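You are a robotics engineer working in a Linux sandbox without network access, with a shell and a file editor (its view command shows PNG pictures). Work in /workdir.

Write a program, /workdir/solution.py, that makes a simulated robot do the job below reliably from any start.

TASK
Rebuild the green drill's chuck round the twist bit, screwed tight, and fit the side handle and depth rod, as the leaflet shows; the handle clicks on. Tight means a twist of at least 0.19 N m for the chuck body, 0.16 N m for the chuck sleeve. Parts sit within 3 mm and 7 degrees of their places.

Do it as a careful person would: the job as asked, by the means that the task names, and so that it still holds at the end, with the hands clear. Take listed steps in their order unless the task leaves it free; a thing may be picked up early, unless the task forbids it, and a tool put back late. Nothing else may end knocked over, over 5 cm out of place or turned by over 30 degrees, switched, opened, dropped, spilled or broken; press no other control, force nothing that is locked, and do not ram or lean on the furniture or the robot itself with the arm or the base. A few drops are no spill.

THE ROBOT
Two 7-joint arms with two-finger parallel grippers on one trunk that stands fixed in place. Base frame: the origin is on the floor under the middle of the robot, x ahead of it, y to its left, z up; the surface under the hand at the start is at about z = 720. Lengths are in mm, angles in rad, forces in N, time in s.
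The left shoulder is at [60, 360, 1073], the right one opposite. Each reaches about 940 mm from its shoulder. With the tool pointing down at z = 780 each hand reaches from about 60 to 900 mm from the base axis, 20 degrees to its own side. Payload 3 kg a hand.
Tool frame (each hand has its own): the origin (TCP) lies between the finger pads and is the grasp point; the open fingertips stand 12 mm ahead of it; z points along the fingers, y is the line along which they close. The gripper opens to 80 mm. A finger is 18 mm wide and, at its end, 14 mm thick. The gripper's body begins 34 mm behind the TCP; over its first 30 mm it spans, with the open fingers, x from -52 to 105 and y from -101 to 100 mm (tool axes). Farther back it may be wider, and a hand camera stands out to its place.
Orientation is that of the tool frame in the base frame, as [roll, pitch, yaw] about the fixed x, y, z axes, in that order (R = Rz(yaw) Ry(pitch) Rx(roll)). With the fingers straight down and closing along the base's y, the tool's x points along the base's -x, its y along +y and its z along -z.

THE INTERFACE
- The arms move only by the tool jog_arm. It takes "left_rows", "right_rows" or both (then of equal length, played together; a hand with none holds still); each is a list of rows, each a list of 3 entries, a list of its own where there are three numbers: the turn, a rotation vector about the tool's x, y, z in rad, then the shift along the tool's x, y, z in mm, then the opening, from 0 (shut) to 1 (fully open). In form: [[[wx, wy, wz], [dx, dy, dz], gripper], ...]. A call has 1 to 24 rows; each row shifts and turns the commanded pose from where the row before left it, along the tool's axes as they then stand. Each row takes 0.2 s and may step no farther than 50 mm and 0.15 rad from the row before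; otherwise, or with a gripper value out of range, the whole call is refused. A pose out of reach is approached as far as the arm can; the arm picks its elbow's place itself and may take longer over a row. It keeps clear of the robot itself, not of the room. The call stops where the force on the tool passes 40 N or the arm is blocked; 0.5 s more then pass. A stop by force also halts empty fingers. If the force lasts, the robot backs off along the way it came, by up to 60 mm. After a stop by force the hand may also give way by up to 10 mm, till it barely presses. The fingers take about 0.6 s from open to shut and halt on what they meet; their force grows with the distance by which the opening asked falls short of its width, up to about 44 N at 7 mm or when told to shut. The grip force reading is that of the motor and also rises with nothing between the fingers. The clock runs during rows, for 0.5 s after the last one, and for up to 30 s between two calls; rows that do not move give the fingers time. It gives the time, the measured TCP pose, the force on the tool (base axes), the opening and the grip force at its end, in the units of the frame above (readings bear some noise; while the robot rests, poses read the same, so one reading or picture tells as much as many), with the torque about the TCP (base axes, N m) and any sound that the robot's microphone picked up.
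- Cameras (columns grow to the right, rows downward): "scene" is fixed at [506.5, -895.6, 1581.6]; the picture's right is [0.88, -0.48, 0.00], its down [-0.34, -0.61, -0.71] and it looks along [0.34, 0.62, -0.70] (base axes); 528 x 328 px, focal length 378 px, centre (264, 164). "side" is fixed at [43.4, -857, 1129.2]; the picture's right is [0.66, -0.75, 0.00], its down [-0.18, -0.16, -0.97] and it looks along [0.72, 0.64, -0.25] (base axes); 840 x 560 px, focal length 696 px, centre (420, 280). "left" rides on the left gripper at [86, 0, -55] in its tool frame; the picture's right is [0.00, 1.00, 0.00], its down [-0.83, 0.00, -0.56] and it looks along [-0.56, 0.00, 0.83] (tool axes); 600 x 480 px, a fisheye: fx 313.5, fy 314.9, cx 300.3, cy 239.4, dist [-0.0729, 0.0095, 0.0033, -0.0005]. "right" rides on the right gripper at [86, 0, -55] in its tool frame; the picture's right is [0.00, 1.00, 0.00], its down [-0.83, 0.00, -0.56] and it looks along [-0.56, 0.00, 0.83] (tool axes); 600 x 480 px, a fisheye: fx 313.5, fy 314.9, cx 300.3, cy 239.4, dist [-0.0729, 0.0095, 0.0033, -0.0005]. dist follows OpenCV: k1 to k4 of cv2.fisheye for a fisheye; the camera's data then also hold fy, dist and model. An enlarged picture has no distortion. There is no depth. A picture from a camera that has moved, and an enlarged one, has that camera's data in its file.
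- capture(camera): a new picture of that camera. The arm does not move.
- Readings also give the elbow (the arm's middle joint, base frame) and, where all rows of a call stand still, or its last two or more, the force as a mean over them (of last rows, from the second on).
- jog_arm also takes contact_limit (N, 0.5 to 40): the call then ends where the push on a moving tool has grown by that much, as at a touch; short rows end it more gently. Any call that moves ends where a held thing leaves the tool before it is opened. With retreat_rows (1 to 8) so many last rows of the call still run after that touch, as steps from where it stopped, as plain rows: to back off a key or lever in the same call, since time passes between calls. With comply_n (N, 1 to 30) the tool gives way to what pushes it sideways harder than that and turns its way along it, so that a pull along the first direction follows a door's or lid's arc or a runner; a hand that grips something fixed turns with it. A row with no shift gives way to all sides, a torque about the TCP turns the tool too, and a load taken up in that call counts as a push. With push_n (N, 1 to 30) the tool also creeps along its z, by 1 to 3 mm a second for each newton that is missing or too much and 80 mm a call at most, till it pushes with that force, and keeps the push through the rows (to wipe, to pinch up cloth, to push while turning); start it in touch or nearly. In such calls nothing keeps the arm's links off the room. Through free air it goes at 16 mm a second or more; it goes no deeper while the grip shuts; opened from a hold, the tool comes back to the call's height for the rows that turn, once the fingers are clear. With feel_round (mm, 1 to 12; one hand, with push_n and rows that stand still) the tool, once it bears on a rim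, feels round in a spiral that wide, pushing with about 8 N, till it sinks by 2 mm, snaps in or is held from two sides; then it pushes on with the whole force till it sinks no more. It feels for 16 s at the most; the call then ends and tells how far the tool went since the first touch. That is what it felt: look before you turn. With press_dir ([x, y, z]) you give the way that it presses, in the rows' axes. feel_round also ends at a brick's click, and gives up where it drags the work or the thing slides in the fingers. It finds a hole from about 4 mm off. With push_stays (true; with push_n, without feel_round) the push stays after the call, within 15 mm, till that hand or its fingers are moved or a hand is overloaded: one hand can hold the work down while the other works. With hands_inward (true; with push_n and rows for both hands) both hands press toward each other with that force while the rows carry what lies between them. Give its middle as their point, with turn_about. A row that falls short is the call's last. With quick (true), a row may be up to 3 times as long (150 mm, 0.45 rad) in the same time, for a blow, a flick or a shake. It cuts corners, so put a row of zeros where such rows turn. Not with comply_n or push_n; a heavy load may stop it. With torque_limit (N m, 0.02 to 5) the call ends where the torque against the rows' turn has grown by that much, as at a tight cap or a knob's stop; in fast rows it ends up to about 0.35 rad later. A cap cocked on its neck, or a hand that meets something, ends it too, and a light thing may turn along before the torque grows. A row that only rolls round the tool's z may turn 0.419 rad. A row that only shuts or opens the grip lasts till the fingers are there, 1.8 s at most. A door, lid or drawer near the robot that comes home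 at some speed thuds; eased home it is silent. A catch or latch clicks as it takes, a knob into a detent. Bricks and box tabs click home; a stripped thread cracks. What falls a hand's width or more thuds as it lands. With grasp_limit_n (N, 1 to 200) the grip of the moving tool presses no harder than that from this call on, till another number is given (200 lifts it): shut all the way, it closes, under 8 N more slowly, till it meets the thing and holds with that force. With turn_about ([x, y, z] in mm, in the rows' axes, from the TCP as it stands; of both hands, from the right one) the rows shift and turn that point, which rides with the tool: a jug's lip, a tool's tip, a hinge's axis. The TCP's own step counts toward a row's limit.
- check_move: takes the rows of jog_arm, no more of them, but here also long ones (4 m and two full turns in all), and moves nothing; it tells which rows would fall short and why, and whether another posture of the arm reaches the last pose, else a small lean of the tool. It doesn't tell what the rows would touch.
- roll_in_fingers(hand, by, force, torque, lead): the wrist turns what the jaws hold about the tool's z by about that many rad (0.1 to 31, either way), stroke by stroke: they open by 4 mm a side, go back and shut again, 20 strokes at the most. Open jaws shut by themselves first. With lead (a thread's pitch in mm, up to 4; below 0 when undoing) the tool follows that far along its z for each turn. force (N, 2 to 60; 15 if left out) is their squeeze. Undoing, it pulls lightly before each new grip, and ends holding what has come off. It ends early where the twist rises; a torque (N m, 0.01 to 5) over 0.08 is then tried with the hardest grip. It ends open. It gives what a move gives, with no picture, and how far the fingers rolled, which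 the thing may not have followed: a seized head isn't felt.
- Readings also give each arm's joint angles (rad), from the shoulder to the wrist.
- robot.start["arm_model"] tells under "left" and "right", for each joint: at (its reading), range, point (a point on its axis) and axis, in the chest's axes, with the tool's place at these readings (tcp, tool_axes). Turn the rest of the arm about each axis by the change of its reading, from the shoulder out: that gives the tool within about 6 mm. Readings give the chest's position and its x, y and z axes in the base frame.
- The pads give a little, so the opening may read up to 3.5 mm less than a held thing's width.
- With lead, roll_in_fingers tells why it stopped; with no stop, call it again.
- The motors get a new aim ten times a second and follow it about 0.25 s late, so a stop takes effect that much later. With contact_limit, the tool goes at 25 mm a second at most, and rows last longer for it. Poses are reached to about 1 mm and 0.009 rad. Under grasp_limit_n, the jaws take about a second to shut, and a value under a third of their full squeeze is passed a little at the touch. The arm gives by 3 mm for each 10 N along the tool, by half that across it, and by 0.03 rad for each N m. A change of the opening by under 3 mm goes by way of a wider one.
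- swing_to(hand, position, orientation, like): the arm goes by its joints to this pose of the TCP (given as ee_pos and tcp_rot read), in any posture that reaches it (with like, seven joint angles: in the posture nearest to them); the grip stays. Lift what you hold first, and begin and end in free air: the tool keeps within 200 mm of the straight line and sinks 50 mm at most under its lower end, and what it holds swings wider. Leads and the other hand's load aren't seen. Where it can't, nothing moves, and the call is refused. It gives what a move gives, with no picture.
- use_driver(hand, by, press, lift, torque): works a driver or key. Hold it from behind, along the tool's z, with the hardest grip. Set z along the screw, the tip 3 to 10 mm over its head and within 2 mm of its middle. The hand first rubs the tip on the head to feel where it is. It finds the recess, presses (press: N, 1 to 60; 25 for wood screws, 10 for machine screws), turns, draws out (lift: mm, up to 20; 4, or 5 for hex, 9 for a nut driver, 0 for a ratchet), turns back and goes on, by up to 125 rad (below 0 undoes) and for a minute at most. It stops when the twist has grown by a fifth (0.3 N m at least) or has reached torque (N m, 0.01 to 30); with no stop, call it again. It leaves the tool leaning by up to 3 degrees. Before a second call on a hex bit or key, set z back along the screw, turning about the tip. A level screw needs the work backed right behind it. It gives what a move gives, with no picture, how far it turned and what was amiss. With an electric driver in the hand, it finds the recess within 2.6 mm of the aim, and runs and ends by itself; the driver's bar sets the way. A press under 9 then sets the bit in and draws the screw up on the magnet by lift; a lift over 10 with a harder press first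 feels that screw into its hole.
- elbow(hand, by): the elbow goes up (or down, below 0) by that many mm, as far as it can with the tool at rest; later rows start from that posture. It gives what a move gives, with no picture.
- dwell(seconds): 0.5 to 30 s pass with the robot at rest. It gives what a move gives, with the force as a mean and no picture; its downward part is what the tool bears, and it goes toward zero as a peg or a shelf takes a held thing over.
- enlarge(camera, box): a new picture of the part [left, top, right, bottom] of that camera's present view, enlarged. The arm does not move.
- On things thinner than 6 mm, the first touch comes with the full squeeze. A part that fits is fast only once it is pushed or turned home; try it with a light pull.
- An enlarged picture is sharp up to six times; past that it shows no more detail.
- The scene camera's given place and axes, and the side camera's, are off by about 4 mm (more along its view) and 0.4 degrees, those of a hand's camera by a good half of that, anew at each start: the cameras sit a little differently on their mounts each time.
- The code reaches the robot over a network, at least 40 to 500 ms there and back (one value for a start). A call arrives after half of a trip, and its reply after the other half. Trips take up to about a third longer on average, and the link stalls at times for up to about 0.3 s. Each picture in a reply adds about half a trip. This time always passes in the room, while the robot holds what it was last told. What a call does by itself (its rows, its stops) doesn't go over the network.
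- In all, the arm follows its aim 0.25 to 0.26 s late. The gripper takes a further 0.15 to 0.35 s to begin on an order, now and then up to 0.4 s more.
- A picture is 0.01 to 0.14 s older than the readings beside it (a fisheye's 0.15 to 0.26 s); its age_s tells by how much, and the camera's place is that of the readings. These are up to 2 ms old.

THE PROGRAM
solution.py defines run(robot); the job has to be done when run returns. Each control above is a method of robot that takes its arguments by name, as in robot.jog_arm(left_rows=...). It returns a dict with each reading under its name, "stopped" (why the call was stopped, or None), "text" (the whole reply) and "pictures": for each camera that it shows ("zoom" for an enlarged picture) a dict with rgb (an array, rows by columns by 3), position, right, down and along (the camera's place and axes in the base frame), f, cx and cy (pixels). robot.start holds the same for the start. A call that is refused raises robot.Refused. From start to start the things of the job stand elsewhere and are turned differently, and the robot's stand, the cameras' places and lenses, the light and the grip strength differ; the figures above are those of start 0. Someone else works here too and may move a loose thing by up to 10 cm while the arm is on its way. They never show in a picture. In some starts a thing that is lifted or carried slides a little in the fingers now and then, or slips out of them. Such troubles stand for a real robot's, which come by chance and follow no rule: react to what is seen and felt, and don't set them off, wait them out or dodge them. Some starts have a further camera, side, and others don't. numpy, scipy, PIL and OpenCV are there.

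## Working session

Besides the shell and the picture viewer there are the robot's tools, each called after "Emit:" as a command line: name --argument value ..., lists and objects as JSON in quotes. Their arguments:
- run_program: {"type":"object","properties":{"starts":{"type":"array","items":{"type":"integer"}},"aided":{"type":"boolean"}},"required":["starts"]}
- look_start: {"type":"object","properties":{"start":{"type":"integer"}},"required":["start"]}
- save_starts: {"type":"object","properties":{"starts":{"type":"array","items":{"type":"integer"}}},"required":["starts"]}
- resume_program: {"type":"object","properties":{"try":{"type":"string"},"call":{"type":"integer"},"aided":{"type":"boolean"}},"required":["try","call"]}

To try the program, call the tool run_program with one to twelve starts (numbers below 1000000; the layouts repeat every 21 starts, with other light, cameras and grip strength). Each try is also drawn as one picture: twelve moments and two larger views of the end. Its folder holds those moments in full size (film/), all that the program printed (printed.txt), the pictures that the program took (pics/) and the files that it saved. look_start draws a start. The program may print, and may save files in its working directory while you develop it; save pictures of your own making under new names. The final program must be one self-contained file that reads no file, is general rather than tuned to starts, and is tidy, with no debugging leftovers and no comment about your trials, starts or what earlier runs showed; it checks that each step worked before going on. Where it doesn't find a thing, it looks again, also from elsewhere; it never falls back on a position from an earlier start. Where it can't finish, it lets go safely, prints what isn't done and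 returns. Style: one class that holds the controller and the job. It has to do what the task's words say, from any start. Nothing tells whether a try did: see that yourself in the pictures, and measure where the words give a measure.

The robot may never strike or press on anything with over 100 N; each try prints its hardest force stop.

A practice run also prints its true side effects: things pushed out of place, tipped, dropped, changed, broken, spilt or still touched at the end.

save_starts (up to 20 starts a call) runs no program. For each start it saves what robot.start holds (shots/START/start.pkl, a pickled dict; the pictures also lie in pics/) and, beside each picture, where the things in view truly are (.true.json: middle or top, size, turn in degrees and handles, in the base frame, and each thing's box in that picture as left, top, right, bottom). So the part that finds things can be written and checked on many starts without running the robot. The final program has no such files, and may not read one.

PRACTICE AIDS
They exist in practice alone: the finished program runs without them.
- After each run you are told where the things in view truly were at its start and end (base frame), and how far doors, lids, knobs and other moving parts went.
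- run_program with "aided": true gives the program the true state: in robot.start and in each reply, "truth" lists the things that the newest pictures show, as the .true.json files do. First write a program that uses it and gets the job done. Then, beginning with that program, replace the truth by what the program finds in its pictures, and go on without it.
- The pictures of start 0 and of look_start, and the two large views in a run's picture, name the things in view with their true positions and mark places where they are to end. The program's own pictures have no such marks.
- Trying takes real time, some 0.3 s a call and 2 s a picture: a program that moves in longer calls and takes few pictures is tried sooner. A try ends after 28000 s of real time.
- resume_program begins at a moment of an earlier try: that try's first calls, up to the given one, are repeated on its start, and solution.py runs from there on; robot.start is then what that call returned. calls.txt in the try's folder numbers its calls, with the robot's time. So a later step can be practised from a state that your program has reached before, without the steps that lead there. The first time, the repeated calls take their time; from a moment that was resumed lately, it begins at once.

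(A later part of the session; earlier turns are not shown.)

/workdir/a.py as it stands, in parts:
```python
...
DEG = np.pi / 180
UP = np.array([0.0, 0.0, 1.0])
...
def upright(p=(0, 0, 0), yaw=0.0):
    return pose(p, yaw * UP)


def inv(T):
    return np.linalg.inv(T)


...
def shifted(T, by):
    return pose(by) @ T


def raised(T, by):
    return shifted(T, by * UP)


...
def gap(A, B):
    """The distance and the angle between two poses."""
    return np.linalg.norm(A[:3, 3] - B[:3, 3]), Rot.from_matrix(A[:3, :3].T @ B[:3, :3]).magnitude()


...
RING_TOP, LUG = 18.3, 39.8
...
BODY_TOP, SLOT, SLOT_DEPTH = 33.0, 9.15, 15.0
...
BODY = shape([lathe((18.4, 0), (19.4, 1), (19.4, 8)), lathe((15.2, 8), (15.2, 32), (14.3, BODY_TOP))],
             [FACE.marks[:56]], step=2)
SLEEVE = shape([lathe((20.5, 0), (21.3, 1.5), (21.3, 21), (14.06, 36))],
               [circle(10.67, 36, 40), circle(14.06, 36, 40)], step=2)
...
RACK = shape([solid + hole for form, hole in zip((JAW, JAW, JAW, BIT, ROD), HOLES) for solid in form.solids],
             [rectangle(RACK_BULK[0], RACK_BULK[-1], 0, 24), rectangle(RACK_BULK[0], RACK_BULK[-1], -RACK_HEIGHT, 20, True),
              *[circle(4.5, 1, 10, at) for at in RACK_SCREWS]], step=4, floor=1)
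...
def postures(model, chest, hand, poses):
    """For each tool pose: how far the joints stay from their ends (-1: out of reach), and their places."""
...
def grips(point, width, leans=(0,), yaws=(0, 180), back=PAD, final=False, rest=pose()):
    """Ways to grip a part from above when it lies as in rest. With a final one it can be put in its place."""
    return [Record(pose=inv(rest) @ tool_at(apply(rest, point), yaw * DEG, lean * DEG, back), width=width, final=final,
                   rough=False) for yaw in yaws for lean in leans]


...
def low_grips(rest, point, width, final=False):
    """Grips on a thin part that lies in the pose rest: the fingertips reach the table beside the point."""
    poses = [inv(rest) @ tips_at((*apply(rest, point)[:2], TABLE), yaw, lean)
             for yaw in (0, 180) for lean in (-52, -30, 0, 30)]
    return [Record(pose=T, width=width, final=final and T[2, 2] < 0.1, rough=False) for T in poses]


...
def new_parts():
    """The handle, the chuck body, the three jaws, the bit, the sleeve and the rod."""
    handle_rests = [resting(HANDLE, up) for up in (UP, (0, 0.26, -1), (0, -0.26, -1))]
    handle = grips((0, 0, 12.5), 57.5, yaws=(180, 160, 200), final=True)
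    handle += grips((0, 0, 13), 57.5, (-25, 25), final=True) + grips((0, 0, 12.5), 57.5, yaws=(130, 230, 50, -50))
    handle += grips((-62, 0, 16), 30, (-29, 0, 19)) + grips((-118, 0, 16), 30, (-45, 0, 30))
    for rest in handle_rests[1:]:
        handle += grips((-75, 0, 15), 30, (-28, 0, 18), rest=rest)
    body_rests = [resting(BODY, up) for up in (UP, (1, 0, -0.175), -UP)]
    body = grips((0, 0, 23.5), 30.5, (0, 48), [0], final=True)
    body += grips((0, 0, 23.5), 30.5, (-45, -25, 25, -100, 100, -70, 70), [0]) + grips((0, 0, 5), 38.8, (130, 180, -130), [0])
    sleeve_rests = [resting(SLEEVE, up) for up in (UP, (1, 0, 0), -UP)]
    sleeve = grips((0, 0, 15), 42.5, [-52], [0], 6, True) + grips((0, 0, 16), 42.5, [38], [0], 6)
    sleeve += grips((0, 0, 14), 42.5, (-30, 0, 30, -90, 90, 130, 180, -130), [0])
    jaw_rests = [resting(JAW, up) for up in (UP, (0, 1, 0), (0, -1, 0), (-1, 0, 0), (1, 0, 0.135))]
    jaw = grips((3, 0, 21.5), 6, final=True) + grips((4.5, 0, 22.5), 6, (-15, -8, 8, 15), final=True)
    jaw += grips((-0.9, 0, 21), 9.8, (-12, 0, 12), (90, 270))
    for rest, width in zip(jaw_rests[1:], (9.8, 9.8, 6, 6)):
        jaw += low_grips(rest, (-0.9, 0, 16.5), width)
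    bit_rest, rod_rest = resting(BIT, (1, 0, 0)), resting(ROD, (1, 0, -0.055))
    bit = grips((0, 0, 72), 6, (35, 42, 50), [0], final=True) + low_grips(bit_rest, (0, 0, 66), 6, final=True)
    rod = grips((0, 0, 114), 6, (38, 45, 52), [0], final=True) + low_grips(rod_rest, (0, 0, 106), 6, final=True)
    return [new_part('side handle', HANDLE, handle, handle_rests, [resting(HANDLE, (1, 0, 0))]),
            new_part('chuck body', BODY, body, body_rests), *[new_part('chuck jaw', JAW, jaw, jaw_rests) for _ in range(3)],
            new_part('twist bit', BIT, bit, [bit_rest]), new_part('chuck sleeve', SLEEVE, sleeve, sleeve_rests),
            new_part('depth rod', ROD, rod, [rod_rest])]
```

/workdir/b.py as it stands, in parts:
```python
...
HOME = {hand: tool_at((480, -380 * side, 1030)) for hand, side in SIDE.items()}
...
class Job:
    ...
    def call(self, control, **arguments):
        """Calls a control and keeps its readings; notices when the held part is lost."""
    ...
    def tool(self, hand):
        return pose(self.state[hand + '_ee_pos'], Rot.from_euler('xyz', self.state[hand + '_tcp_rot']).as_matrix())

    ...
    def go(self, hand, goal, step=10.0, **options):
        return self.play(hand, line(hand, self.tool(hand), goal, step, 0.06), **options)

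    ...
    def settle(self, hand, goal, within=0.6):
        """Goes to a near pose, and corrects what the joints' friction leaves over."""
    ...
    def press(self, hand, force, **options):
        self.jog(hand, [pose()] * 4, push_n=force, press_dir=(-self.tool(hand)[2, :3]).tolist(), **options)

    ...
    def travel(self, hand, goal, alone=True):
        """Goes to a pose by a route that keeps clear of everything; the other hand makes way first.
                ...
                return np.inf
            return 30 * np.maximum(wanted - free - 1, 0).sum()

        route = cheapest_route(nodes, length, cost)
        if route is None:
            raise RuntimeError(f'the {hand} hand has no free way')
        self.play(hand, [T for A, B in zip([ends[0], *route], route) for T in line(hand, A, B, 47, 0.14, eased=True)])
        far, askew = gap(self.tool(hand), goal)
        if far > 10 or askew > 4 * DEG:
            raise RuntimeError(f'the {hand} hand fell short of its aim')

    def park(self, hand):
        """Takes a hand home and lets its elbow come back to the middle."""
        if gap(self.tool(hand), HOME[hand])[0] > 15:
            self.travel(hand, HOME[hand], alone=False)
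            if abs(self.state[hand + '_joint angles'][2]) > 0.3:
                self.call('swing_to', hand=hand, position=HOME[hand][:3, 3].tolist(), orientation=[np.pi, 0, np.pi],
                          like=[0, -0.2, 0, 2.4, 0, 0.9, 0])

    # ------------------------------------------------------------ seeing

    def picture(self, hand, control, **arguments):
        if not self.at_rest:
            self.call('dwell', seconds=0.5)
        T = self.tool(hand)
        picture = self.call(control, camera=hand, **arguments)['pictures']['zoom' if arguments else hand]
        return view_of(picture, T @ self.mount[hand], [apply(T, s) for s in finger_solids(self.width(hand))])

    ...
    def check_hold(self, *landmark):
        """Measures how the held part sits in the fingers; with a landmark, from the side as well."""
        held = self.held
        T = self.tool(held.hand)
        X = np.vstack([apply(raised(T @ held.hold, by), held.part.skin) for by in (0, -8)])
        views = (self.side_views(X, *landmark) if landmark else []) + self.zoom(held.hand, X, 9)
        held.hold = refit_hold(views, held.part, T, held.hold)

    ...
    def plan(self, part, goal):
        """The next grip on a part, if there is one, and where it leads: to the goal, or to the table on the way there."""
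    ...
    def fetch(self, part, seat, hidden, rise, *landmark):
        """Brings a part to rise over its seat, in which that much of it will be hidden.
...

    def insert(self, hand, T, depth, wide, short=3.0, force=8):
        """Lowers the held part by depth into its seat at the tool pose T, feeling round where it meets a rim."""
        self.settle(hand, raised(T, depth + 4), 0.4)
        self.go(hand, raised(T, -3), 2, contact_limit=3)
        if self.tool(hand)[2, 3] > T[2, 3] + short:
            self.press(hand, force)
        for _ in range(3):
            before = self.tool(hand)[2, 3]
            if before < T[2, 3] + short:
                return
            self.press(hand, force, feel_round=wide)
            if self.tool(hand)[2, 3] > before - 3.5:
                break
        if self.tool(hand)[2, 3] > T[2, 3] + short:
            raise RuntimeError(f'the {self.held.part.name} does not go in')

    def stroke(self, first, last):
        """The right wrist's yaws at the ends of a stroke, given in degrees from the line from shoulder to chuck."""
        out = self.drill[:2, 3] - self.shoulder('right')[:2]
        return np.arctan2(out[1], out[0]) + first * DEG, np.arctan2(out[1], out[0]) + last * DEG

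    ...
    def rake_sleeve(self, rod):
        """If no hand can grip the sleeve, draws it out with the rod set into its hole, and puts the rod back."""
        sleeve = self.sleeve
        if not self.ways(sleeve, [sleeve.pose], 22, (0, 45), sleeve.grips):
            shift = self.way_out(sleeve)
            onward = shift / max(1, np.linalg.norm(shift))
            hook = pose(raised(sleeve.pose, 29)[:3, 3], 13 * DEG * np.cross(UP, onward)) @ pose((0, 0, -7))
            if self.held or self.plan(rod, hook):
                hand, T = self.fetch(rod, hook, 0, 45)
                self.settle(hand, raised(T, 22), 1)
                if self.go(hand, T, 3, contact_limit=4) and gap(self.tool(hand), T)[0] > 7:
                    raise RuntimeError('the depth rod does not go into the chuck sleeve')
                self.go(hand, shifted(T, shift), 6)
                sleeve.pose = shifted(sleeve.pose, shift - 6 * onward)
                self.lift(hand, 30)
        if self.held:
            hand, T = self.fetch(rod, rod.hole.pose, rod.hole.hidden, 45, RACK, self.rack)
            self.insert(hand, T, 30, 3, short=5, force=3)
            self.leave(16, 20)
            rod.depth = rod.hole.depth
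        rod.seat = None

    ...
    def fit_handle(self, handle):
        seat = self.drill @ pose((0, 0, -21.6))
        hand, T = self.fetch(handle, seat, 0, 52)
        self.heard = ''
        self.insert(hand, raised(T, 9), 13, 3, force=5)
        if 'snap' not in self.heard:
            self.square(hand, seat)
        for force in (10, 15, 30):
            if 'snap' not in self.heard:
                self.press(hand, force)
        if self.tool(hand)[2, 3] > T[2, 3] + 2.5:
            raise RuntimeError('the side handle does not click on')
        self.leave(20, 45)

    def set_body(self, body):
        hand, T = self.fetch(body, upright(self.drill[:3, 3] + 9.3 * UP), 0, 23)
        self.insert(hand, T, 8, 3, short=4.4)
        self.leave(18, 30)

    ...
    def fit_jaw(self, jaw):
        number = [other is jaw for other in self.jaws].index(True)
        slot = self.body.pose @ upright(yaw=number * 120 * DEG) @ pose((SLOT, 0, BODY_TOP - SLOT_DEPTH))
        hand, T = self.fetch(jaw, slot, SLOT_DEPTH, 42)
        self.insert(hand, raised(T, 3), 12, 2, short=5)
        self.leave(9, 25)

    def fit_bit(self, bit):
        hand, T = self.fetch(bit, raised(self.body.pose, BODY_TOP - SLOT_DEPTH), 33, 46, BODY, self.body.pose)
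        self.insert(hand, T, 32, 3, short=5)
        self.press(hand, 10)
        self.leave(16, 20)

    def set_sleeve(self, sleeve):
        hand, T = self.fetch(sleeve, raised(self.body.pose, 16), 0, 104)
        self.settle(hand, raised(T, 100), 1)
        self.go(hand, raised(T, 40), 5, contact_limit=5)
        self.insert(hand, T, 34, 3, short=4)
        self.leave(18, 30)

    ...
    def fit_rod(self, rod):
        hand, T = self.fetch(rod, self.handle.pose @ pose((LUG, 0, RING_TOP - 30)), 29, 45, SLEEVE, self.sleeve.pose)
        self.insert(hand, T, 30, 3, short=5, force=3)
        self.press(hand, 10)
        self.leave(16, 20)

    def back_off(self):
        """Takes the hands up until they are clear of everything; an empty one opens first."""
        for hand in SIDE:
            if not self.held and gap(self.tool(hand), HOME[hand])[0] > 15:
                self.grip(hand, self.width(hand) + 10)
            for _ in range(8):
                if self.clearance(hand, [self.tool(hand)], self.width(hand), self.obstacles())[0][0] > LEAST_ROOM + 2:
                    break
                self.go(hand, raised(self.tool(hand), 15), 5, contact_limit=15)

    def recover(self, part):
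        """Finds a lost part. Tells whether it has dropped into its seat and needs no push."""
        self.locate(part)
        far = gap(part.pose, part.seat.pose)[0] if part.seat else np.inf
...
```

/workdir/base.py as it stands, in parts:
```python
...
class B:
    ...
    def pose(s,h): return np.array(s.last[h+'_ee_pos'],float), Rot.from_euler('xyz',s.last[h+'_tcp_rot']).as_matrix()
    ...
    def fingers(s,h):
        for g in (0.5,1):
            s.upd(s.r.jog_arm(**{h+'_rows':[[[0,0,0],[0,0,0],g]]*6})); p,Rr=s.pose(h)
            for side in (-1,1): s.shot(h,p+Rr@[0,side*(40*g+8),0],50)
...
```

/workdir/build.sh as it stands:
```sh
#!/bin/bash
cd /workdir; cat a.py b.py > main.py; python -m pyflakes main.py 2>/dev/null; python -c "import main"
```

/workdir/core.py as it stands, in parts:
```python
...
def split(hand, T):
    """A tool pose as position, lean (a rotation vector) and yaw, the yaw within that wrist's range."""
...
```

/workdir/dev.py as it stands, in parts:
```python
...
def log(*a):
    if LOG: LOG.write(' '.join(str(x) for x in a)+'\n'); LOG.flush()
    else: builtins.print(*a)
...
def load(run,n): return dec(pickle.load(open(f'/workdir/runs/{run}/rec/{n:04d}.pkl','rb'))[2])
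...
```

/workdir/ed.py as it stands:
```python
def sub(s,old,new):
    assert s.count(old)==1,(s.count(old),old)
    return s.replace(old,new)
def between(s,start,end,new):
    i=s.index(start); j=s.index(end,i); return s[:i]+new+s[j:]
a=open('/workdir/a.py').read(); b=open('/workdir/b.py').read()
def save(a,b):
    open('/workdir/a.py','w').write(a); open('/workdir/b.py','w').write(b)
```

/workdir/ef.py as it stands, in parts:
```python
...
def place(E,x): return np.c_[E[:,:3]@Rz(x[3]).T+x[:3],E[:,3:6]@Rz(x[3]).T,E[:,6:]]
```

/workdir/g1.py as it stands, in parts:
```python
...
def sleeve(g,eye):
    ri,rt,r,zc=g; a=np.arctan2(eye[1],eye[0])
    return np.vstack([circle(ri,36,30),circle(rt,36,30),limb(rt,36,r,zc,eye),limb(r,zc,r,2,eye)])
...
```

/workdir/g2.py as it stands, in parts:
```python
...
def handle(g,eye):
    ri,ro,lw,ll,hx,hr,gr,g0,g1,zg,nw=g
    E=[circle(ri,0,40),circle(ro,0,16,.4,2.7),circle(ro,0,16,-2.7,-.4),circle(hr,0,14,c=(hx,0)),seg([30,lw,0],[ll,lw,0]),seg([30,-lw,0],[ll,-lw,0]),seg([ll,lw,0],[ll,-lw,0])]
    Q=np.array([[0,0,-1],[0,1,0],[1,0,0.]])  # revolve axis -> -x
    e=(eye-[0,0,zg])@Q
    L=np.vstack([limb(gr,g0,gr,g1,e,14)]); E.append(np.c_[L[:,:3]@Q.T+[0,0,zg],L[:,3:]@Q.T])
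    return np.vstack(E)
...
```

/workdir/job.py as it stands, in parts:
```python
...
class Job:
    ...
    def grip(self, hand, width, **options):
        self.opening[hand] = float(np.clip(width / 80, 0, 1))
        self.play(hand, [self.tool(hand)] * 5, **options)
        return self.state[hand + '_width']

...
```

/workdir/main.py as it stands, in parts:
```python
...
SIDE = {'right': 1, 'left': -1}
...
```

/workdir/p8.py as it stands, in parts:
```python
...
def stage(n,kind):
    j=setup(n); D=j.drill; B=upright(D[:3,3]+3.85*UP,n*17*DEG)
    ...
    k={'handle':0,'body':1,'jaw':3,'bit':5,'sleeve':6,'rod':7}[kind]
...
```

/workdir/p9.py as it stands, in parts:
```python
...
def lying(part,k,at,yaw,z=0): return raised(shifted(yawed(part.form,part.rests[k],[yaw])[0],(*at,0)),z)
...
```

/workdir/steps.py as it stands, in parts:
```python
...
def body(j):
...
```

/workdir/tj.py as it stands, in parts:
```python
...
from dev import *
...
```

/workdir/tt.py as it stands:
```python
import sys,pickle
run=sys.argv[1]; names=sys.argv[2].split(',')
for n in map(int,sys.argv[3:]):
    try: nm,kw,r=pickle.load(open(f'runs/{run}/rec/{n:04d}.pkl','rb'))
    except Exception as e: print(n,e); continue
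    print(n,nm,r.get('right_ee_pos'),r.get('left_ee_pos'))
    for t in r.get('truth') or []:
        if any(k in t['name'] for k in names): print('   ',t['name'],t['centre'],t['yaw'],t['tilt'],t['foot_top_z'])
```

```bash
cd /workdir; grep -h ">>>" runs/02[2-8]_start*/log.txt | sed 's/>>> [0-9]* //' | sort | uniq -c | sort -rn; for r in runs/027_*; do echo $r; cat $r/printed.txt | cut -c1-200; done; grep -c "fell short\|no free way" runs/0[23]*/log.txt | grep -v ":0"
```

```text
     17 The chuck is rebuilt and tight; the side handle and the depth rod are on.
     11 Trouble: the chuck jaw slipped out of the fingers.
     10 Trouble: the chuck jaw slipped (induced).
      9 Trouble: the chuck jaw cannot be reached where it lies.
      8 Trouble: the right hand has no free way.
      8 Trouble: something lies where the chuck jaw was to stand.
      6 Trouble: the twist bit is nowhere to be seen.
      5 Trouble: the twist bit slipped out of the fingers.
      5 Trouble: the twist bit slipped (induced).
      5 Trouble: the side handle is nowhere to be seen.
      5 Trouble: the chuck body slipped out of the fingers.
      4 Trouble: the twist bit had to be drawn into the open.
      4 Trouble: the twist bit cannot be reached where it lies.
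      4 Trouble: the depth rod slipped out of the fingers.
      4 Trouble: the chuck jaw had to be drawn into the open.
      4 Trouble: the chuck jaw does not come between the fingers.
      4 Trouble: the chuck body is nowhere to be seen.
      3 Trouble: the twist bit had to be moved into the open.
      3 Trouble: the depth rod had to be moved into the open.
      3 Trouble: the chuck body slipped (induced).
      2 Trouble: the twist bit does not stay in its place.
      2 Trouble: the side handle slipped (induced).
      2 Trouble: the side handle is not where it was.
      2 Trouble: the depth rod slipped (induced).
      2 Trouble: the depth rod had to be drawn into the open.
      2 Trouble: the depth rod does not go in.
      2 Trouble: the chuck sleeve slipped out of the fingers.
      2 Trouble: the chuck jaw is not where it was.
      2 Trouble: the chuck jaw had to be moved into the open.
      2 Not fitted: chuck jaw, twist bit, chuck sleeve, depth rod; the chuck jaw cannot be reached where it lies.
      1 rough 0.3418619 0.064073786
      1 rough 0.058855772 0.36349794
      1 rough 0.054080125 0.36792445
      1 rough 0.02413583 0.48072928
      1 into 0.8192771 [-0.74  0.49 -0.41]
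      1 Trouble: the twist bit does not go in.
      1 Trouble: the twist bit does not come between the fingers.
      1 Trouble: the side handle had to be drawn into the open.
      1 Trouble: the depth rod is not where it was.
      1 Trouble: the chuck jaw is nowhere to be seen.
      1 Not fitted: twist bit, chuck sleeve, depth rod; the twist bit is nowhere to be seen.
      1 Not fitted: twist bit, chuck sleeve, depth rod; the twist bit cannot be reached where it lies.
      1 Not fitted: side handle, chuck body, chuck jaw, twist bit, chuck sleeve, depth rod; the side handle is nowhere to be seen.
      1 Not fitted: chuck jaw, twist bit, chuck sleeve, depth rod; something lies where the chuck jaw was to stand.
      1 Not fitted: chuck body, chuck jaw, twist bit, chuck sleeve, depth rod; the chuck body is nowhere to be seen.
runs/027_start61
Trouble: the chuck jaw slipped out of the fingers.
Trouble: the depth rod does not go in.
The chuck is rebuilt and tight; the side handle and the depth rod are on.
runs/027_start62
Trouble: the side handle had to be drawn into the open.
The chuck is rebuilt and tight; the side handle and the depth rod are on.
runs/027_start66
Trouble: the chuck sleeve is not where it was.
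The chuck is rebuilt and tight; the side handle and the depth rod are on.
runs/027_start73
Trouble: the side handle slipped out of the fingers.
Trouble: the chuck jaw slipped out of the fingers.
Trouble: the chuck jaw slipped out of the fingers.
Trouble: the chuck jaw does not come between the fingers.
Trouble: the chuck jaw slipped out of the fingers.
Trouble: the chuck jaw slipped out of the fingers.
Trouble: the chuck sleeve does not go in.
Trouble: the depth rod does not go in.
The chuck is rebuilt and tight; the side handle and the depth rod are on.
runs/022_start25/log.txt:4
runs/022_start4/log.txt:4
runs/034_start68/log.txt:1
runs/034_start69/log.txt:1
runs/034_start77/log.txt:11
```

```bash
cd /workdir; cat > k1.py <<'E'
import sys,pickle,glob,numpy as np
from dev import *
run='034_start68';h='left'
st=pickle.load(open(f'runs/{run}/rec/start.pkl','rb'))
r=pickle.load(open(f'runs/{run}/rec/0515.pkl','rb'))[2]
T=pose(r[h+'_ee_pos'],Rot.from_euler('xyz',r[h+'_tcp_rot']).as_matrix())
print(postures(st['arm_model'][h],st['chest position'],h,[raised(T,z) for z in range(0,300,15)])[0])
# q5 stats
for run in sorted(glob.glob('runs/0[23]*')):
    fs=sorted(glob.glob(run+'/rec/0*.pkl'))
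    if not fs: continue
    L={}
    for l in open(run+'/log.txt'):
        if l.startswith('#'): L[int(l.split()[0][1:])]=l.split()[2]
    out=[]
    for f in fs:
        n=int(f[-8:-4])
        if n not in L: continue
        r=pickle.load(open(f,'rb'))[2]
        for h in SIDE:
            q=r.get(h+'_joint angles')
            if q and abs(q[4])>1.7: out.append((n,h[0],q[4],q[5],r[h+'_width']))
    if out: print(run,len(out),max(out,key=lambda o:abs(o[2])))
E
python k1.py
```

```text
[ 0.15  0.15  0.15  0.15  0.14  0.13 -1.   -1.   -1.   -1.   -1.   -1.    0.    0.05  0.1   0.16  0.21  0.27  0.33  0.37]
runs/023_start4 32 (310, 'r', -2.105, 0.405, 28.6)
runs/025_start51 5 (254, 'l', -2.054, 0.829, 9.1)
runs/034_start64 3 (679, 'r', -1.778, 0.29, 13.6)
runs/034_start69 15 (783, 'r', 1.815, 1.323, 4.8)
runs/034_start77 26 (793, 'r', -2.861, -0.567, 4.9)
```

```bash
cd /workdir; sed -n '236,262p' runs/034_start68/log.txt | cut -c1-230; cat e2.py; cat p8.py | head -60
```

```text
#222 t=505.0 grip<take  right=1 grasp_limit_n=200 p=[655.4 22.2 746.6] F=[-0.1 0.0 0.1] Mz=0.02 w=5.5  
#223 t=507.0 fetch<fit_jaw  right=5 p=[655.1 21.7 791.6] F=[0.8 -0.3 -0.1] Mz=0.02 w=5.5  
  fit 225 refit_hold JAW [651.73  21.41 763.59] yaw1.3 tilt0.5 share=0.90 err[ 0.6  0.4 -1.4] true yaw1.0 tilt0 z[765.0, 797.0]
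#226 t=513.8 travel<carry  right=17 p=[792.4 -126.5 1031.1] F=[0.4 -1.0 1.6] Mz=-0.03 w=5.5  
#227 t=515.5 settle<insert  right=4 cl=8 p=[794.2 -128.0 1014.7] F=[-0.2 0.7 0.6] Mz=-0.01 w=12.5  
DROP chuck jaw [ 790.7  -128.85  986.72] yaw11.7 tilt0.1 last_leg True
>>> 227 Trouble: the chuck jaw slipped (induced).
#228 t=516.8 grip<back_off  right=1 grasp_limit_n=200 p=[794.0 -127.8 1014.4] F=[-0.1 -0.1 0.6] Mz=0.0 w=22.3  
TRUTH chuck jaw heard  last [ 789.73 -129.09 1002.72] [([788.0, -128.0, 978.0], 12.0, 0, [962.0, 994.0]), ([775.0, 131.0, 761.0], -90.0, 0, [745.0, 777.0]), ([775.0, 81.0, 761.0], -90.0, 0, [745.0, 777.0])]
#230 t=519.9 travel<near_views  right=5 p=[786.3 -127.3 1065.5] F=[-0.1 0.2 -0.1] Mz=0.0 w=80.1  
#233 t=526.6 travel<near_views  right=18 p=[787.5 -127.8 1065.7] F=[0.4 -0.2 -0.2] Mz=-0.03 w=80.1  
  fit 235 <genexpr> JAW [ 789.33 -127.81  961.42] yaw7.7 tilt0.4 share=0.87 err[ 0.4 -0.  -0.6] true yaw12.0 tilt0 z[962.0, 994.0]
FOUND chuck jaw [ 788.38 -128.04  977.42] up [-0.    0.01  1.  ] axis [ 0.   -0.01  1.  ] [([788.0, -128.0, 978.0], 12.0, 0, [962.0, 994.0]), ([775.0, 131.0, 761.0], -90.0, 0, [745.0, 777.0]), ([775.0, 81.0, 761.0], -90.0, 0, [745
  plan chuck jaw left grip 12 at [775. 131. 769.   0. -12.   0.   0.] to [651.  21. 745. -12.   0.   0. -90.] False 0.77 1.75 cpu6.7
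#236 t=540.4 travel<park  right=18 p=[478.6 -379.7 1032.8] F=[-0.6 0.0 0.5] Mz=-0.01 w=80.1 cpu7.3 
#237 t=545.1 travel<take  left=18 p=[773.2 129.9 784.1] F=[-0.7 1.0 -0.6] Mz=0.0 w=31.3  
#238 t=546.2 settle<take  left=1 cl=8 p=[775.2 131.1 782.6] F=[-0.2 0.0 0.7] Mz=0.01 w=31.3  
#239 t=548.0 take<fetch  left=3 cl=5 p=[775.5 130.7 768.9] F=[-0.1 -0.5 1.5] Mz=0.0 w=31.3  stopped in row 3: the force on the tool passed its limit at 40 N (the readings are from after the stop); the commanded pose is now the mea
#240 t=549.7 grip<take  left=1 grasp_limit_n=200 p=[775.6 130.6 769.0] F=[0.1 0.3 0.1] Mz=0.01 w=8.9  
#241 t=551.7 fetch<fit_jaw  left=6 p=[775.5 130.5 791.6] F=[1.0 -0.4 0.2] Mz=0.03 w=8.9  
#242 t=558.0 travel<carry  left=24 p=[652.6 30.7 793.7] F=[0.3 -0.6 0.2] Mz=0.03 w=8.9  
#243 t=559.7 travel<carry  left=4 p=[651.8 20.7 789.3] F=[-0.7 0.4 -0.7] Mz=0.03 w=8.9  
#244 t=562.2 set_down<fetch  left=8 cl=4 p=[650.0 21.2 751.0] F=[-0.1 0.5 0.4] Mz=0.0 w=8.9  
#245 t=565.6 set_down<fetch  left=16 cl=2 p=[651.2 21.0 744.0] F=[0.1 0.1 -0.5] Mz=0.0 w=8.9  stopped in row 12: CONTACT
#246 t=567.1 grip<let_go  left=1 grasp_limit_n=200 p=[651.2 20.9 744.0] F=[-0.1 0.2 -0.3] Mz=-0.01 w=32.0  
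#247 t=568.7 lift<let_go  left=4 p=[652.3 20.8 775.7] F=[0.2 -0.2 0.1] Mz=-0.01 w=32.0  
  plan chuck jaw right grip 8 at [645.  21. 746.  -0.  -8.   0.  -0.] to [ 771. -120.  988.   -6.   -5.    0.  -48.] True 0.43 0.77 cpu1.8
# dev: the real job with induced drops
from dev import *
import dev, os
class Droppy(Job):
    p={'twist bit':1,'depth rod':1}; other=.25; most=1
    def __init__(s,r):
        super().__init__(r); s.t_drop=None; s.rng=np.random.default_rng(); s.count={}
    def take(s,part,*a):
        super().take(part,*a); n=s.count.get(id(part),0)
        s.t_drop=s.state['time']+s.rng.uniform(1.0,11) if s.rng.random()<s.p.get(part.name,s.other) and n<s.most else None
    def call(s,control,**kw):
        h=s.held
        if h and s.t_drop and 'push_n' not in kw and 'grasp_limit_n' not in kw:
            key=h.hand+'_rows'; left=s.t_drop-s.state['time']; rows=kw.get(key)
            if left<0 or rows and left<.2*len(rows):
                w=min(1,(h.grip.width+6)/80); k=max(0,int(left/.2))
                if not rows: kw={key:[[[0]*3,[0]*3,w]]*2}
                else:
                    rows=rows+[[[0]*3,[0]*3,0]]*4; kw={**kw,key:(rows[:k]+[[r[0],r[1],w] for r in rows[k:k+4]])[:24]}
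                s.t_drop=None; s.held=None; s.opening[h.hand]=80*w; s.count[id(h.part)]=s.count.get(id(h.part),0)+1
                super().call('jog_arm',**kw); P=s.tool(h.hand)@h.hold
                dev.log('DROP',h.part.name,fmt(P),'last_leg',h.last_leg)
                s.lose(h.part,P,'slipped (induced)')
        return super().call(control,**kw)
    def truth(s,part):
        nm=part.name.split()[1]
        return [(t['centre'],t['yaw'],t['tilt'],t['foot_top_z']) for t in getattr(s.robot,'last_truth',[]) if nm in t['name']]
    def locate(s,part):
        t0=s.state['time']; s.call('capture',camera='scene'); dev.log('TRUTH',part.name,'heard',s.heard,'last',part.last_seen,s.truth(part))
        super().locate(part)
        dev.log('FOUND',part.name,apply(part.pose,part.form.middle),'up',part.pose[2,:3],'axis',part.pose[:3,2],s.truth(part),'t%.0f'%(s.state['time']-t0))
class Edgy(Droppy):
    """dropped thin parts are first pushed against the plate"""
    p={'twist bit':1,'chuck jaw':.6,'depth rod':.5}; other=0
    def __init__(s,r):
        super().__init__(r); s.pushed=set(); s.force=None
    def take(s,part,way,end,last):
        super().take(part,way,end,last)
        if not last: s.t_drop=None
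        elif s.t_drop: s.t_drop=s.state['time']+s.rng.uniform(4.5,7.5)
    def way_out(s,part):
        sh,s.force=s.force,None
        sh=super().way_out(part) if sh is None else sh
        dev.log('WAYOUT',sh); return sh
    def plan(s,part,goal):
        if id(part) not in s.pushed and s.count.get(id(part)) and abs(part.pose[2,2])<.5 and part.pose[2,3]<735:
            s.pushed.add(id(part)); X=apply(part.pose,part.skin); c=X.mean(0); y=np.clip(c[1],s.drill[1,3]-120,s.drill[1,3]+25)
            s.force=np.array([(717-c[0]) if part.long else 721-X[:,0].max(),y-c[1],0]); return None
        return super().plan(part,goal)
# coverage: dropped parts near the fixtures.  p8.py seed n kinds [x0 x1]
from p1 import *
def stage(n,kind):
    j=setup(n); D=j.drill; B=upright(D[:3,3]+3.85*UP,n*17*DEG)
    goals=[D@pose((0,0,-22)),raised(B,6),*[B@upright(yaw=k*120*DEG)@pose((SLOT,0,18)) for k in range(3)],raised(B,18),raised(B,16),D@pose((LUG,0,-22+RING_TOP-30))]
    k={'handle':0,'body':1,'jaw':3,'bit':5,'sleeve':6,'rod':7}[kind]
    for part,g in zip(j.parts[:k],goals): part.pose=B if part is j.body else g; part.depth=0
    return j,j.parts[k],goals[k]
def trial(j,part,g):
    txt=''
    for _ in range(4):
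        r=j.plan(part,g)
        if r is None:
            sh=j.way_out(part); h,T=j.fingertip_on(part,sh); txt+=f' DRAG{h[0]}{sh[:2].round()}'; part.pose=shifted(part.pose,sh); continue
        w,e,last=r; txt+=f" {w.hand[0]}{([g is w.grip for g in part.grips]+[True]).index(True) if not w.grip.rough else 'ROUGH'}"
        return txt
    raise RuntimeError(txt+' endless')
if __name__=='__main__':
  rng=np.random.default_rng(int(sys.argv[1])); x0,x1=map(float,sys.argv[4:6])
  for it in range(int(sys.argv[2])):
    kind=rng.choice(sys.argv[3].split(',')); n=int(rng.integers(21)); j,part,g=stage(n,kind); off=j.drill[1,3]+130
    for _ in range(500):
        k=rng.integers(len(part.rests)); yaw=rng.uniform(-180,180); at=np.r_[rng.uniform(x0,x1),off+rng.uniform(-260,230),0]
        P=shifted(yawed(part.form,part.rests[k],[yaw])[0],at); G=j.ground(apply(P,part.skin)); 
        if np.ptp(G)>0: continue
        P=raised(P,G[0]); part.pose=P; part.depth=0
        if cKDTree(j.obstacles(part)).query(apply(P,part.skin))[0].min()>3 and cKDTree(np.vstack([skin(j.bulk[:-1],6)])[:,:2]).query(apply(P,part.skin)[:,:2])[0].min()>1: break
    t0=time.time()
    try: txt=trial(j,part,g)
    except RuntimeError as e: txt='FAIL '+str(e)[-40:]
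    print(n,kind,'rest',k,'at',(at[:2]-(0,off)).round(),'z%.0f'%G[0],'yaw%.0f'%yaw,f'{time.time()-t0:.0f}s',txt,flush=True)
```

```bash
cd /workdir; cp a.py old/a_c9.py; cp b.py old/b_c9.py; cat > ed6.py <<'E'
from ed import *
a=sub(a,"final=final and T[2, 2] < 0.1,","final=final and T[2, 2] < -0.7,")
a=sub(a,"grips((-0.9, 0, 21), 9.8,","grips((-0.9, 0, 22), 9.8,")
b=sub(b,"if far > 10 or askew > 4 * DEG:","if far > (10 if alone else 30) or askew > 4 * DEG:")
b=between(b,"    def park(self, hand):","    # ------------------------------------------------------------ seeing",'''    def unwind(self, hand):
        """Swings an arm home into its plain posture."""
        self.call('swing_to', hand=hand, position=HOME[hand][:3, 3].tolist(), orientation=[np.pi, 0, np.pi],
                  like=[0, -0.2, 0, 2.4, 0, 0.9, 0])

    def park(self, hand):
        """Takes a hand home and lets its elbow come back to the middle."""
        if gap(self.tool(hand), HOME[hand])[0] > 15:
            self.travel(hand, HOME[hand], alone=False)
            if abs(self.state[hand + '_joint angles'][2]) > 0.3:
                self.unwind(hand)

''')
b=between(b,"    def insert(self, hand, T, depth","    def stroke(",'''    def height(self):
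        """How far the held part is over its place."""
        held = self.held
        return (self.tool(held.hand) @ held.hold - held.place)[2, 3]

    def confirm(self, enough, trouble):
        """Makes sure that the held part has come down to the height enough. It may have slid in the fingers."""
        if self.height() > enough:
            self.check_hold()
        if self.height() > enough:
            raise RuntimeError(f'the {self.held.part.name} {trouble}')

    def insert(self, top, enough, foot=-3, wide=3, force=8):
        """Lowers the held part from the height top over its seat toward foot, feeling round where it meets a rim."""
        hand, T = self.held.hand, self.held.place @ inv(self.held.hold)
        self.settle(hand, raised(T, top), 0.4)
        self.go(hand, raised(T, foot), 2, contact_limit=3)
        if self.height() > enough:
            self.press(hand, force)
        for _ in range(3):
            before = self.height()
            if before > enough:
                self.press(hand, force, feel_round=wide)
            if self.height() > before - 3.5:
                break
        self.confirm(enough, 'does not go in')

''')
b=sub(b,"""            hand, T = self.fetch(rod, rod.hole.pose, rod.hole.hidden, 45, RACK, self.rack)
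            self.insert(hand, T, 30, 3, short=5, force=3)
""","""            self.fetch(rod, rod.hole.pose, rod.hole.hidden, 45, RACK, self.rack)
            self.insert(34, 5, force=3)
""")
b=sub(b,"""        hand, T = self.fetch(handle, seat, 0, 52)
        self.heard = ''
        self.insert(hand, raised(T, 9), 13, 3, force=5)
""","""        hand, _ = self.fetch(handle, seat, 0, 52)
        self.heard = ''
        self.insert(26, 12, foot=6, force=5)
""")
b=sub(b,"""        if self.tool(hand)[2, 3] > T[2, 3] + 2.5:
            raise RuntimeError('the side handle does not click on')
""","""        self.confirm(2.5, 'does not click on')
""")
b=sub(b,"""        hand, T = self.fetch(body, upright(self.drill[:3, 3] + 9.3 * UP), 0, 23)
        self.insert(hand, T, 8, 3, short=4.4)
""","""        self.fetch(body, upright(self.drill[:3, 3] + 9.3 * UP), 0, 23)
        self.insert(12, 4.4)
""")
b=sub(b,"""        hand, T = self.fetch(jaw, slot, SLOT_DEPTH, 42)
        self.insert(hand, raised(T, 3), 12, 2, short=5)
""","""        self.fetch(jaw, slot, SLOT_DEPTH, 42)
        self.insert(19, 8, foot=0, wide=2)
""")
b=sub(b,"""        hand, T = self.fetch(bit, raised(self.body.pose, BODY_TOP - SLOT_DEPTH), 33, 46, BODY, self.body.pose)
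        self.insert(hand, T, 32, 3, short=5)
""","""        hand, _ = self.fetch(bit, raised(self.body.pose, BODY_TOP - SLOT_DEPTH), 33, 46, BODY, self.body.pose)
        self.insert(36, 5)
""")
b=sub(b,"self.insert(hand, T, 34, 3, short=4)","self.insert(38, 4)")
b=sub(b,"""        hand, T = self.fetch(rod, self.handle.pose @ pose((LUG, 0, RING_TOP - 30)), 29, 45, SLEEVE, self.sleeve.pose)
        self.insert(hand, T, 30, 3, short=5, force=3)
""","""        hand, _ = self.fetch(rod, self.handle.pose @ pose((LUG, 0, RING_TOP - 30)), 29, 45, SLEEVE, self.sleeve.pose)
        self.insert(34, 5, force=3)
""")
b=sub(b,"""                self.go(hand, raised(self.tool(hand), 15), 5, contact_limit=15)
""","""                self.go(hand, raised(self.tool(hand), 15), 5, contact_limit=15)
            if abs(self.state[hand + '_joint angles'][4]) > 2.3:
                self.go(hand, shifted(self.tool(hand), (-80, 0, 80)), contact_limit=15)
                self.unwind(hand)
""")
b=sub(b,'''"""Takes the hands up until they are clear of everything; an empty one opens first."""''','''"""Takes the hands up until they are clear; an empty one opens first, and a wound-up wrist unwinds."""''')
save(a,b)
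E
python ed6.py && ./build.sh; cat p9.py | head -40; cat st1.py; cat sl3.py
```

```text
from p8 import *
def lying(part,k,at,yaw,z=0): return raised(shifted(yawed(part.form,part.rests[k],[yaw])[0],(*at,0)),z)
CASES=[(9,'jaw',2,(713.8,-90.5),81,0),(15,'jaw',3,(728,-24),81,16),(7,'bit',0,(884.2,182.9),217,0),(9,'jaw',1,(717,-120),90,0),(0,'bit',0,(718,-200),90,0),(0,'jaw',1,(750,100),90,0),(0,'rod',0,(712,-150),92,0),(0,'bit',0,(751,130),90,0)]
if __name__=='__main__':
  for i in map(int,sys.argv[1:]):
    n,kind,k,at,yaw,z=CASES[i]; j,part,g=stage(n,kind); part.pose=lying(part,k,at,yaw,z); part.depth=0; t0=time.time()
    try: txt=trial(j,part,g)
    except RuntimeError as e: txt='FAIL '+str(e)[-40:]+str(j.way_out(part))
    print(i,CASES[i],f'{time.time()-t0:.0f}s',txt,flush=True)
import sys,re,glob
for d in sys.argv[1:]:
    part='';out=[]
    for l in open(d+'/log.txt'):
        if l.startswith('  plan'): part=' '.join(l.split()[1:6])
        if 'insert<' in l and 'settle' not in l and 'press' not in l:
            out.append(f"\n  {part}: {re.search(r'p=.[^ ]+ [^ ]+ ([0-9.]+)',l).group(1)}{'C' if 'CONTACT' in l else ''} w={re.search(r' w=([0-9.]+)',l).group(1)}")
        elif 'press<insert' in l: out.append(f" {'FEEL' if 'feel' in l else 'press'}->{re.search(r'p=.[^ ]+ [^ ]+ ([0-9.]+)',l).group(1)}")
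        elif '>>>' in l and 'Trouble' in l: out.append(' !'+l.split('Trouble:')[1].strip())
    print(d,''.join(out))
# where dropped parts came to rest
import glob,re,pickle,numpy as np,sys
np.set_printoptions(precision=0,suppress=True)
rows=[]
for r in sorted(glob.glob('runs/0[12][0-9]_*')):
    try: V=pickle.load(open(r+'/views.pkl','rb')); L=open(r+'/log.txt').read().split('\n')
    except Exception: continue
    for i,l in enumerate(L):
        m=re.match(r'>>> (\d+) Trouble: the (\w+) (\w+) slipped( \(induced)?',l)
        if not m: continue
        n=int(m[1]); prev=[x for x in L[:i] if x.startswith('#')][-1]
        p=np.array(re.search(r'p=\[([^\]]*)\]',prev)[1].split(),float)
        for k in sorted(V):
            if k>n and V[k].get('truth'):
                c=[t for t in V[k]['truth'] if m[3] in t['name'] and not (m[3]=='jaw' and (abs(t['centre'][2]-761)<1.5 and abs(t['centre'][0]-775)<2 or abs(t['centre'][2]-978)<2))]
                if c:
                    t=min(c,key=lambda t:np.linalg.norm(np.array(t['centre'][:2])-p[:2])); rows.append((m[3],p,np.array(t['centre']),t['tilt'],r[5:],'ind' if m[4] else 'REAL')); break
for nm in ('handle','body','jaw','bit','sleeve','rod'):
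    R=[x for x in rows if x[0]==nm]; print(nm,len(R))
    for x in R:
        d=np.linalg.norm((x[2]-x[1])[:2])
        if d>70 or x[2][2]<700: print('   ',x[1],'->',x[2],'tilt',x[3],'d%.0f'%d,x[4],x[5])
```

```bash
cd /workdir; cat > p10.py <<'E'
from p8 import *
from p9 import lying
rng=np.random.default_rng(int(sys.argv[1]))
for it in range(int(sys.argv[2])):
    kind=rng.choice(['bit','rod']); n=int(rng.integers(21)); j,part,g=stage(n,kind); off=j.drill[1,3]+130
    at=(rng.uniform(580,680),off+rng.uniform(-260,200)); yaw=rng.uniform(-180,180)
    part.pose=lying(part,0,at,yaw); part.depth=0; t0=time.time(); txt=''
    for _ in range(5):
        r=j.plan(part,g)
        if r is None: txt+=' NONE'; break
        w,e,last=r; txt+=f" {w.hand[0]}{([x is w.grip for x in part.grips]+[True]).index(True) if not w.grip.rough else 'ROUGH'}"
        if last: txt+=f" final {np.round(split(w.hand,w.place@w.grip.pose)[3:]/DEG)} {np.round(split(w.hand,e.place@w.grip.pose)[3:]/DEG)}"; break
        part.pose=e.place
    print(n,kind,np.round(at),'yaw%.0f'%yaw,f'{time.time()-t0:.0f}s',txt,flush=True)
E
(python p10.py 1 12 > tmp/o1 & python p10.py 2 12 > tmp/o2; wait); cat tmp/o1 tmp/o2
```

```text
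10 bit [ 675. -194.] yaw162 5s  rROUGH r3 final [-26. -45.   0. 150.] [ -0. -38.   0.   0.]
6 bit [622. 121.] yaw-33 1s  l5 l3 final [-26.  45.   0.  30.] [ -5. -38.   0.  -8.]
11 rod [583.  87.] yaw14 1s  l3 final [-12.  51.   0.  14.] [ -0. -41.   0.   0.]
6 rod [ 659. -121.] yaw-17 4s  rROUGH l3 final [-45.  26.   0.  60.] [ -0. -41.   0.   0.]
2 rod [ 620. -166.] yaw-86 1s  r3 final [ 52.   4.  -0. -86.] [ 36. -21.   0.  60.]
15 bit [608.  63.] yaw173 0s  r3 final [ -6. -52.   0. 173.] [ -3. -38.   0.  -5.]
20 rod [652.  89.] yaw-80 2s  l5 l3 final [-45.  26.   0.  60.] [  7. -41.   0.  10.]
3 rod [677. -23.] yaw-138 1s  l3 final [  35.  -39.    0. -138.] [ -0. -41.   0.   0.]
13 bit [658.  72.] yaw150 0s  r3 final [-26. -45.   0. 150.] [  1. -38.   0.   1.]
0 bit [633. -49.] yaw-158 0s  l3 final [  20.  -48.    0. -158.] [ -7. -37.   0. -10.]
13 bit [665.  63.] yaw-86 2s  l5 l3 final [-45.  26.   0.  60.] [  1. -38.   0.   1.]
17 bit [631.  75.] yaw91 2s  r5 l3 final [-45.  26.   0.  60.] [ -1. -38.   0.  -1.]
5 rod [610. 115.] yaw-147 1s  l3 final [  28.  -44.    0. -147.] [ -0. -41.   0.   0.]
12 bit [ 653. -174.] yaw-160 0s  l3 final [  18.  -49.    0. -160.] [ -4. -38.   0.  -6.]
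5 rod [646.  -1.] yaw-126 1s  l3 final [  42.  -31.    0. -126.] [ -0. -41.   0.   0.]
9 rod [647.  34.] yaw48 4s  rROUGH l3 final [-45.  26.   0.  60.] [  7. -41.   0.  10.]
20 rod [648.  20.] yaw-113 1s  l3 final [  48.  -20.    0. -113.] [  7. -41.   0.  10.]
7 bit [631. 250.] yaw99 0s  l3 final [-51.  -8.   0.  99.] [ -1. -38.   0.  -1.]
6 rod [672. -43.] yaw70 1s  l7 r3 final [-45. -26.   0. 120.] [ 36. -21.   0.  60.]
2 rod [ 590. -167.] yaw138 1s  r3 final [-35. -39.   0. 138.] [ 36. -21.   0.  60.]
14 rod [665.  36.] yaw-34 2s  r5 r3 final [-45. -26.   0. 120.] [ 36. -21.   0.  60.]
10 rod [639. 137.] yaw-22 1s  r5 r3 final [-45. -26.   0. 120.] [ 36. -21.   0.  60.]
18 bit [641. 122.] yaw-1 1s  l5 l3 final [-26.  45.   0.  30.] [ -9. -37.   0. -14.]
14 bit [614. -19.] yaw-102 0s  l3 final [  51.  -11.    0. -102.] [ -8. -37.   0. -12.]
```

```bash
cd /workdir; cat > solution.py <<'E'
import sys; sys.path.insert(0,'/workdir')
import dev
def run(robot): dev.go(robot)
E
df -h /workdir | tail -1; free -g | head -2
```

```text
/dev/vda        252G  4.4G   77G   6% /
               total        used        free      shared  buff/cache   available
Mem:               3           0           3           0           0           3
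```

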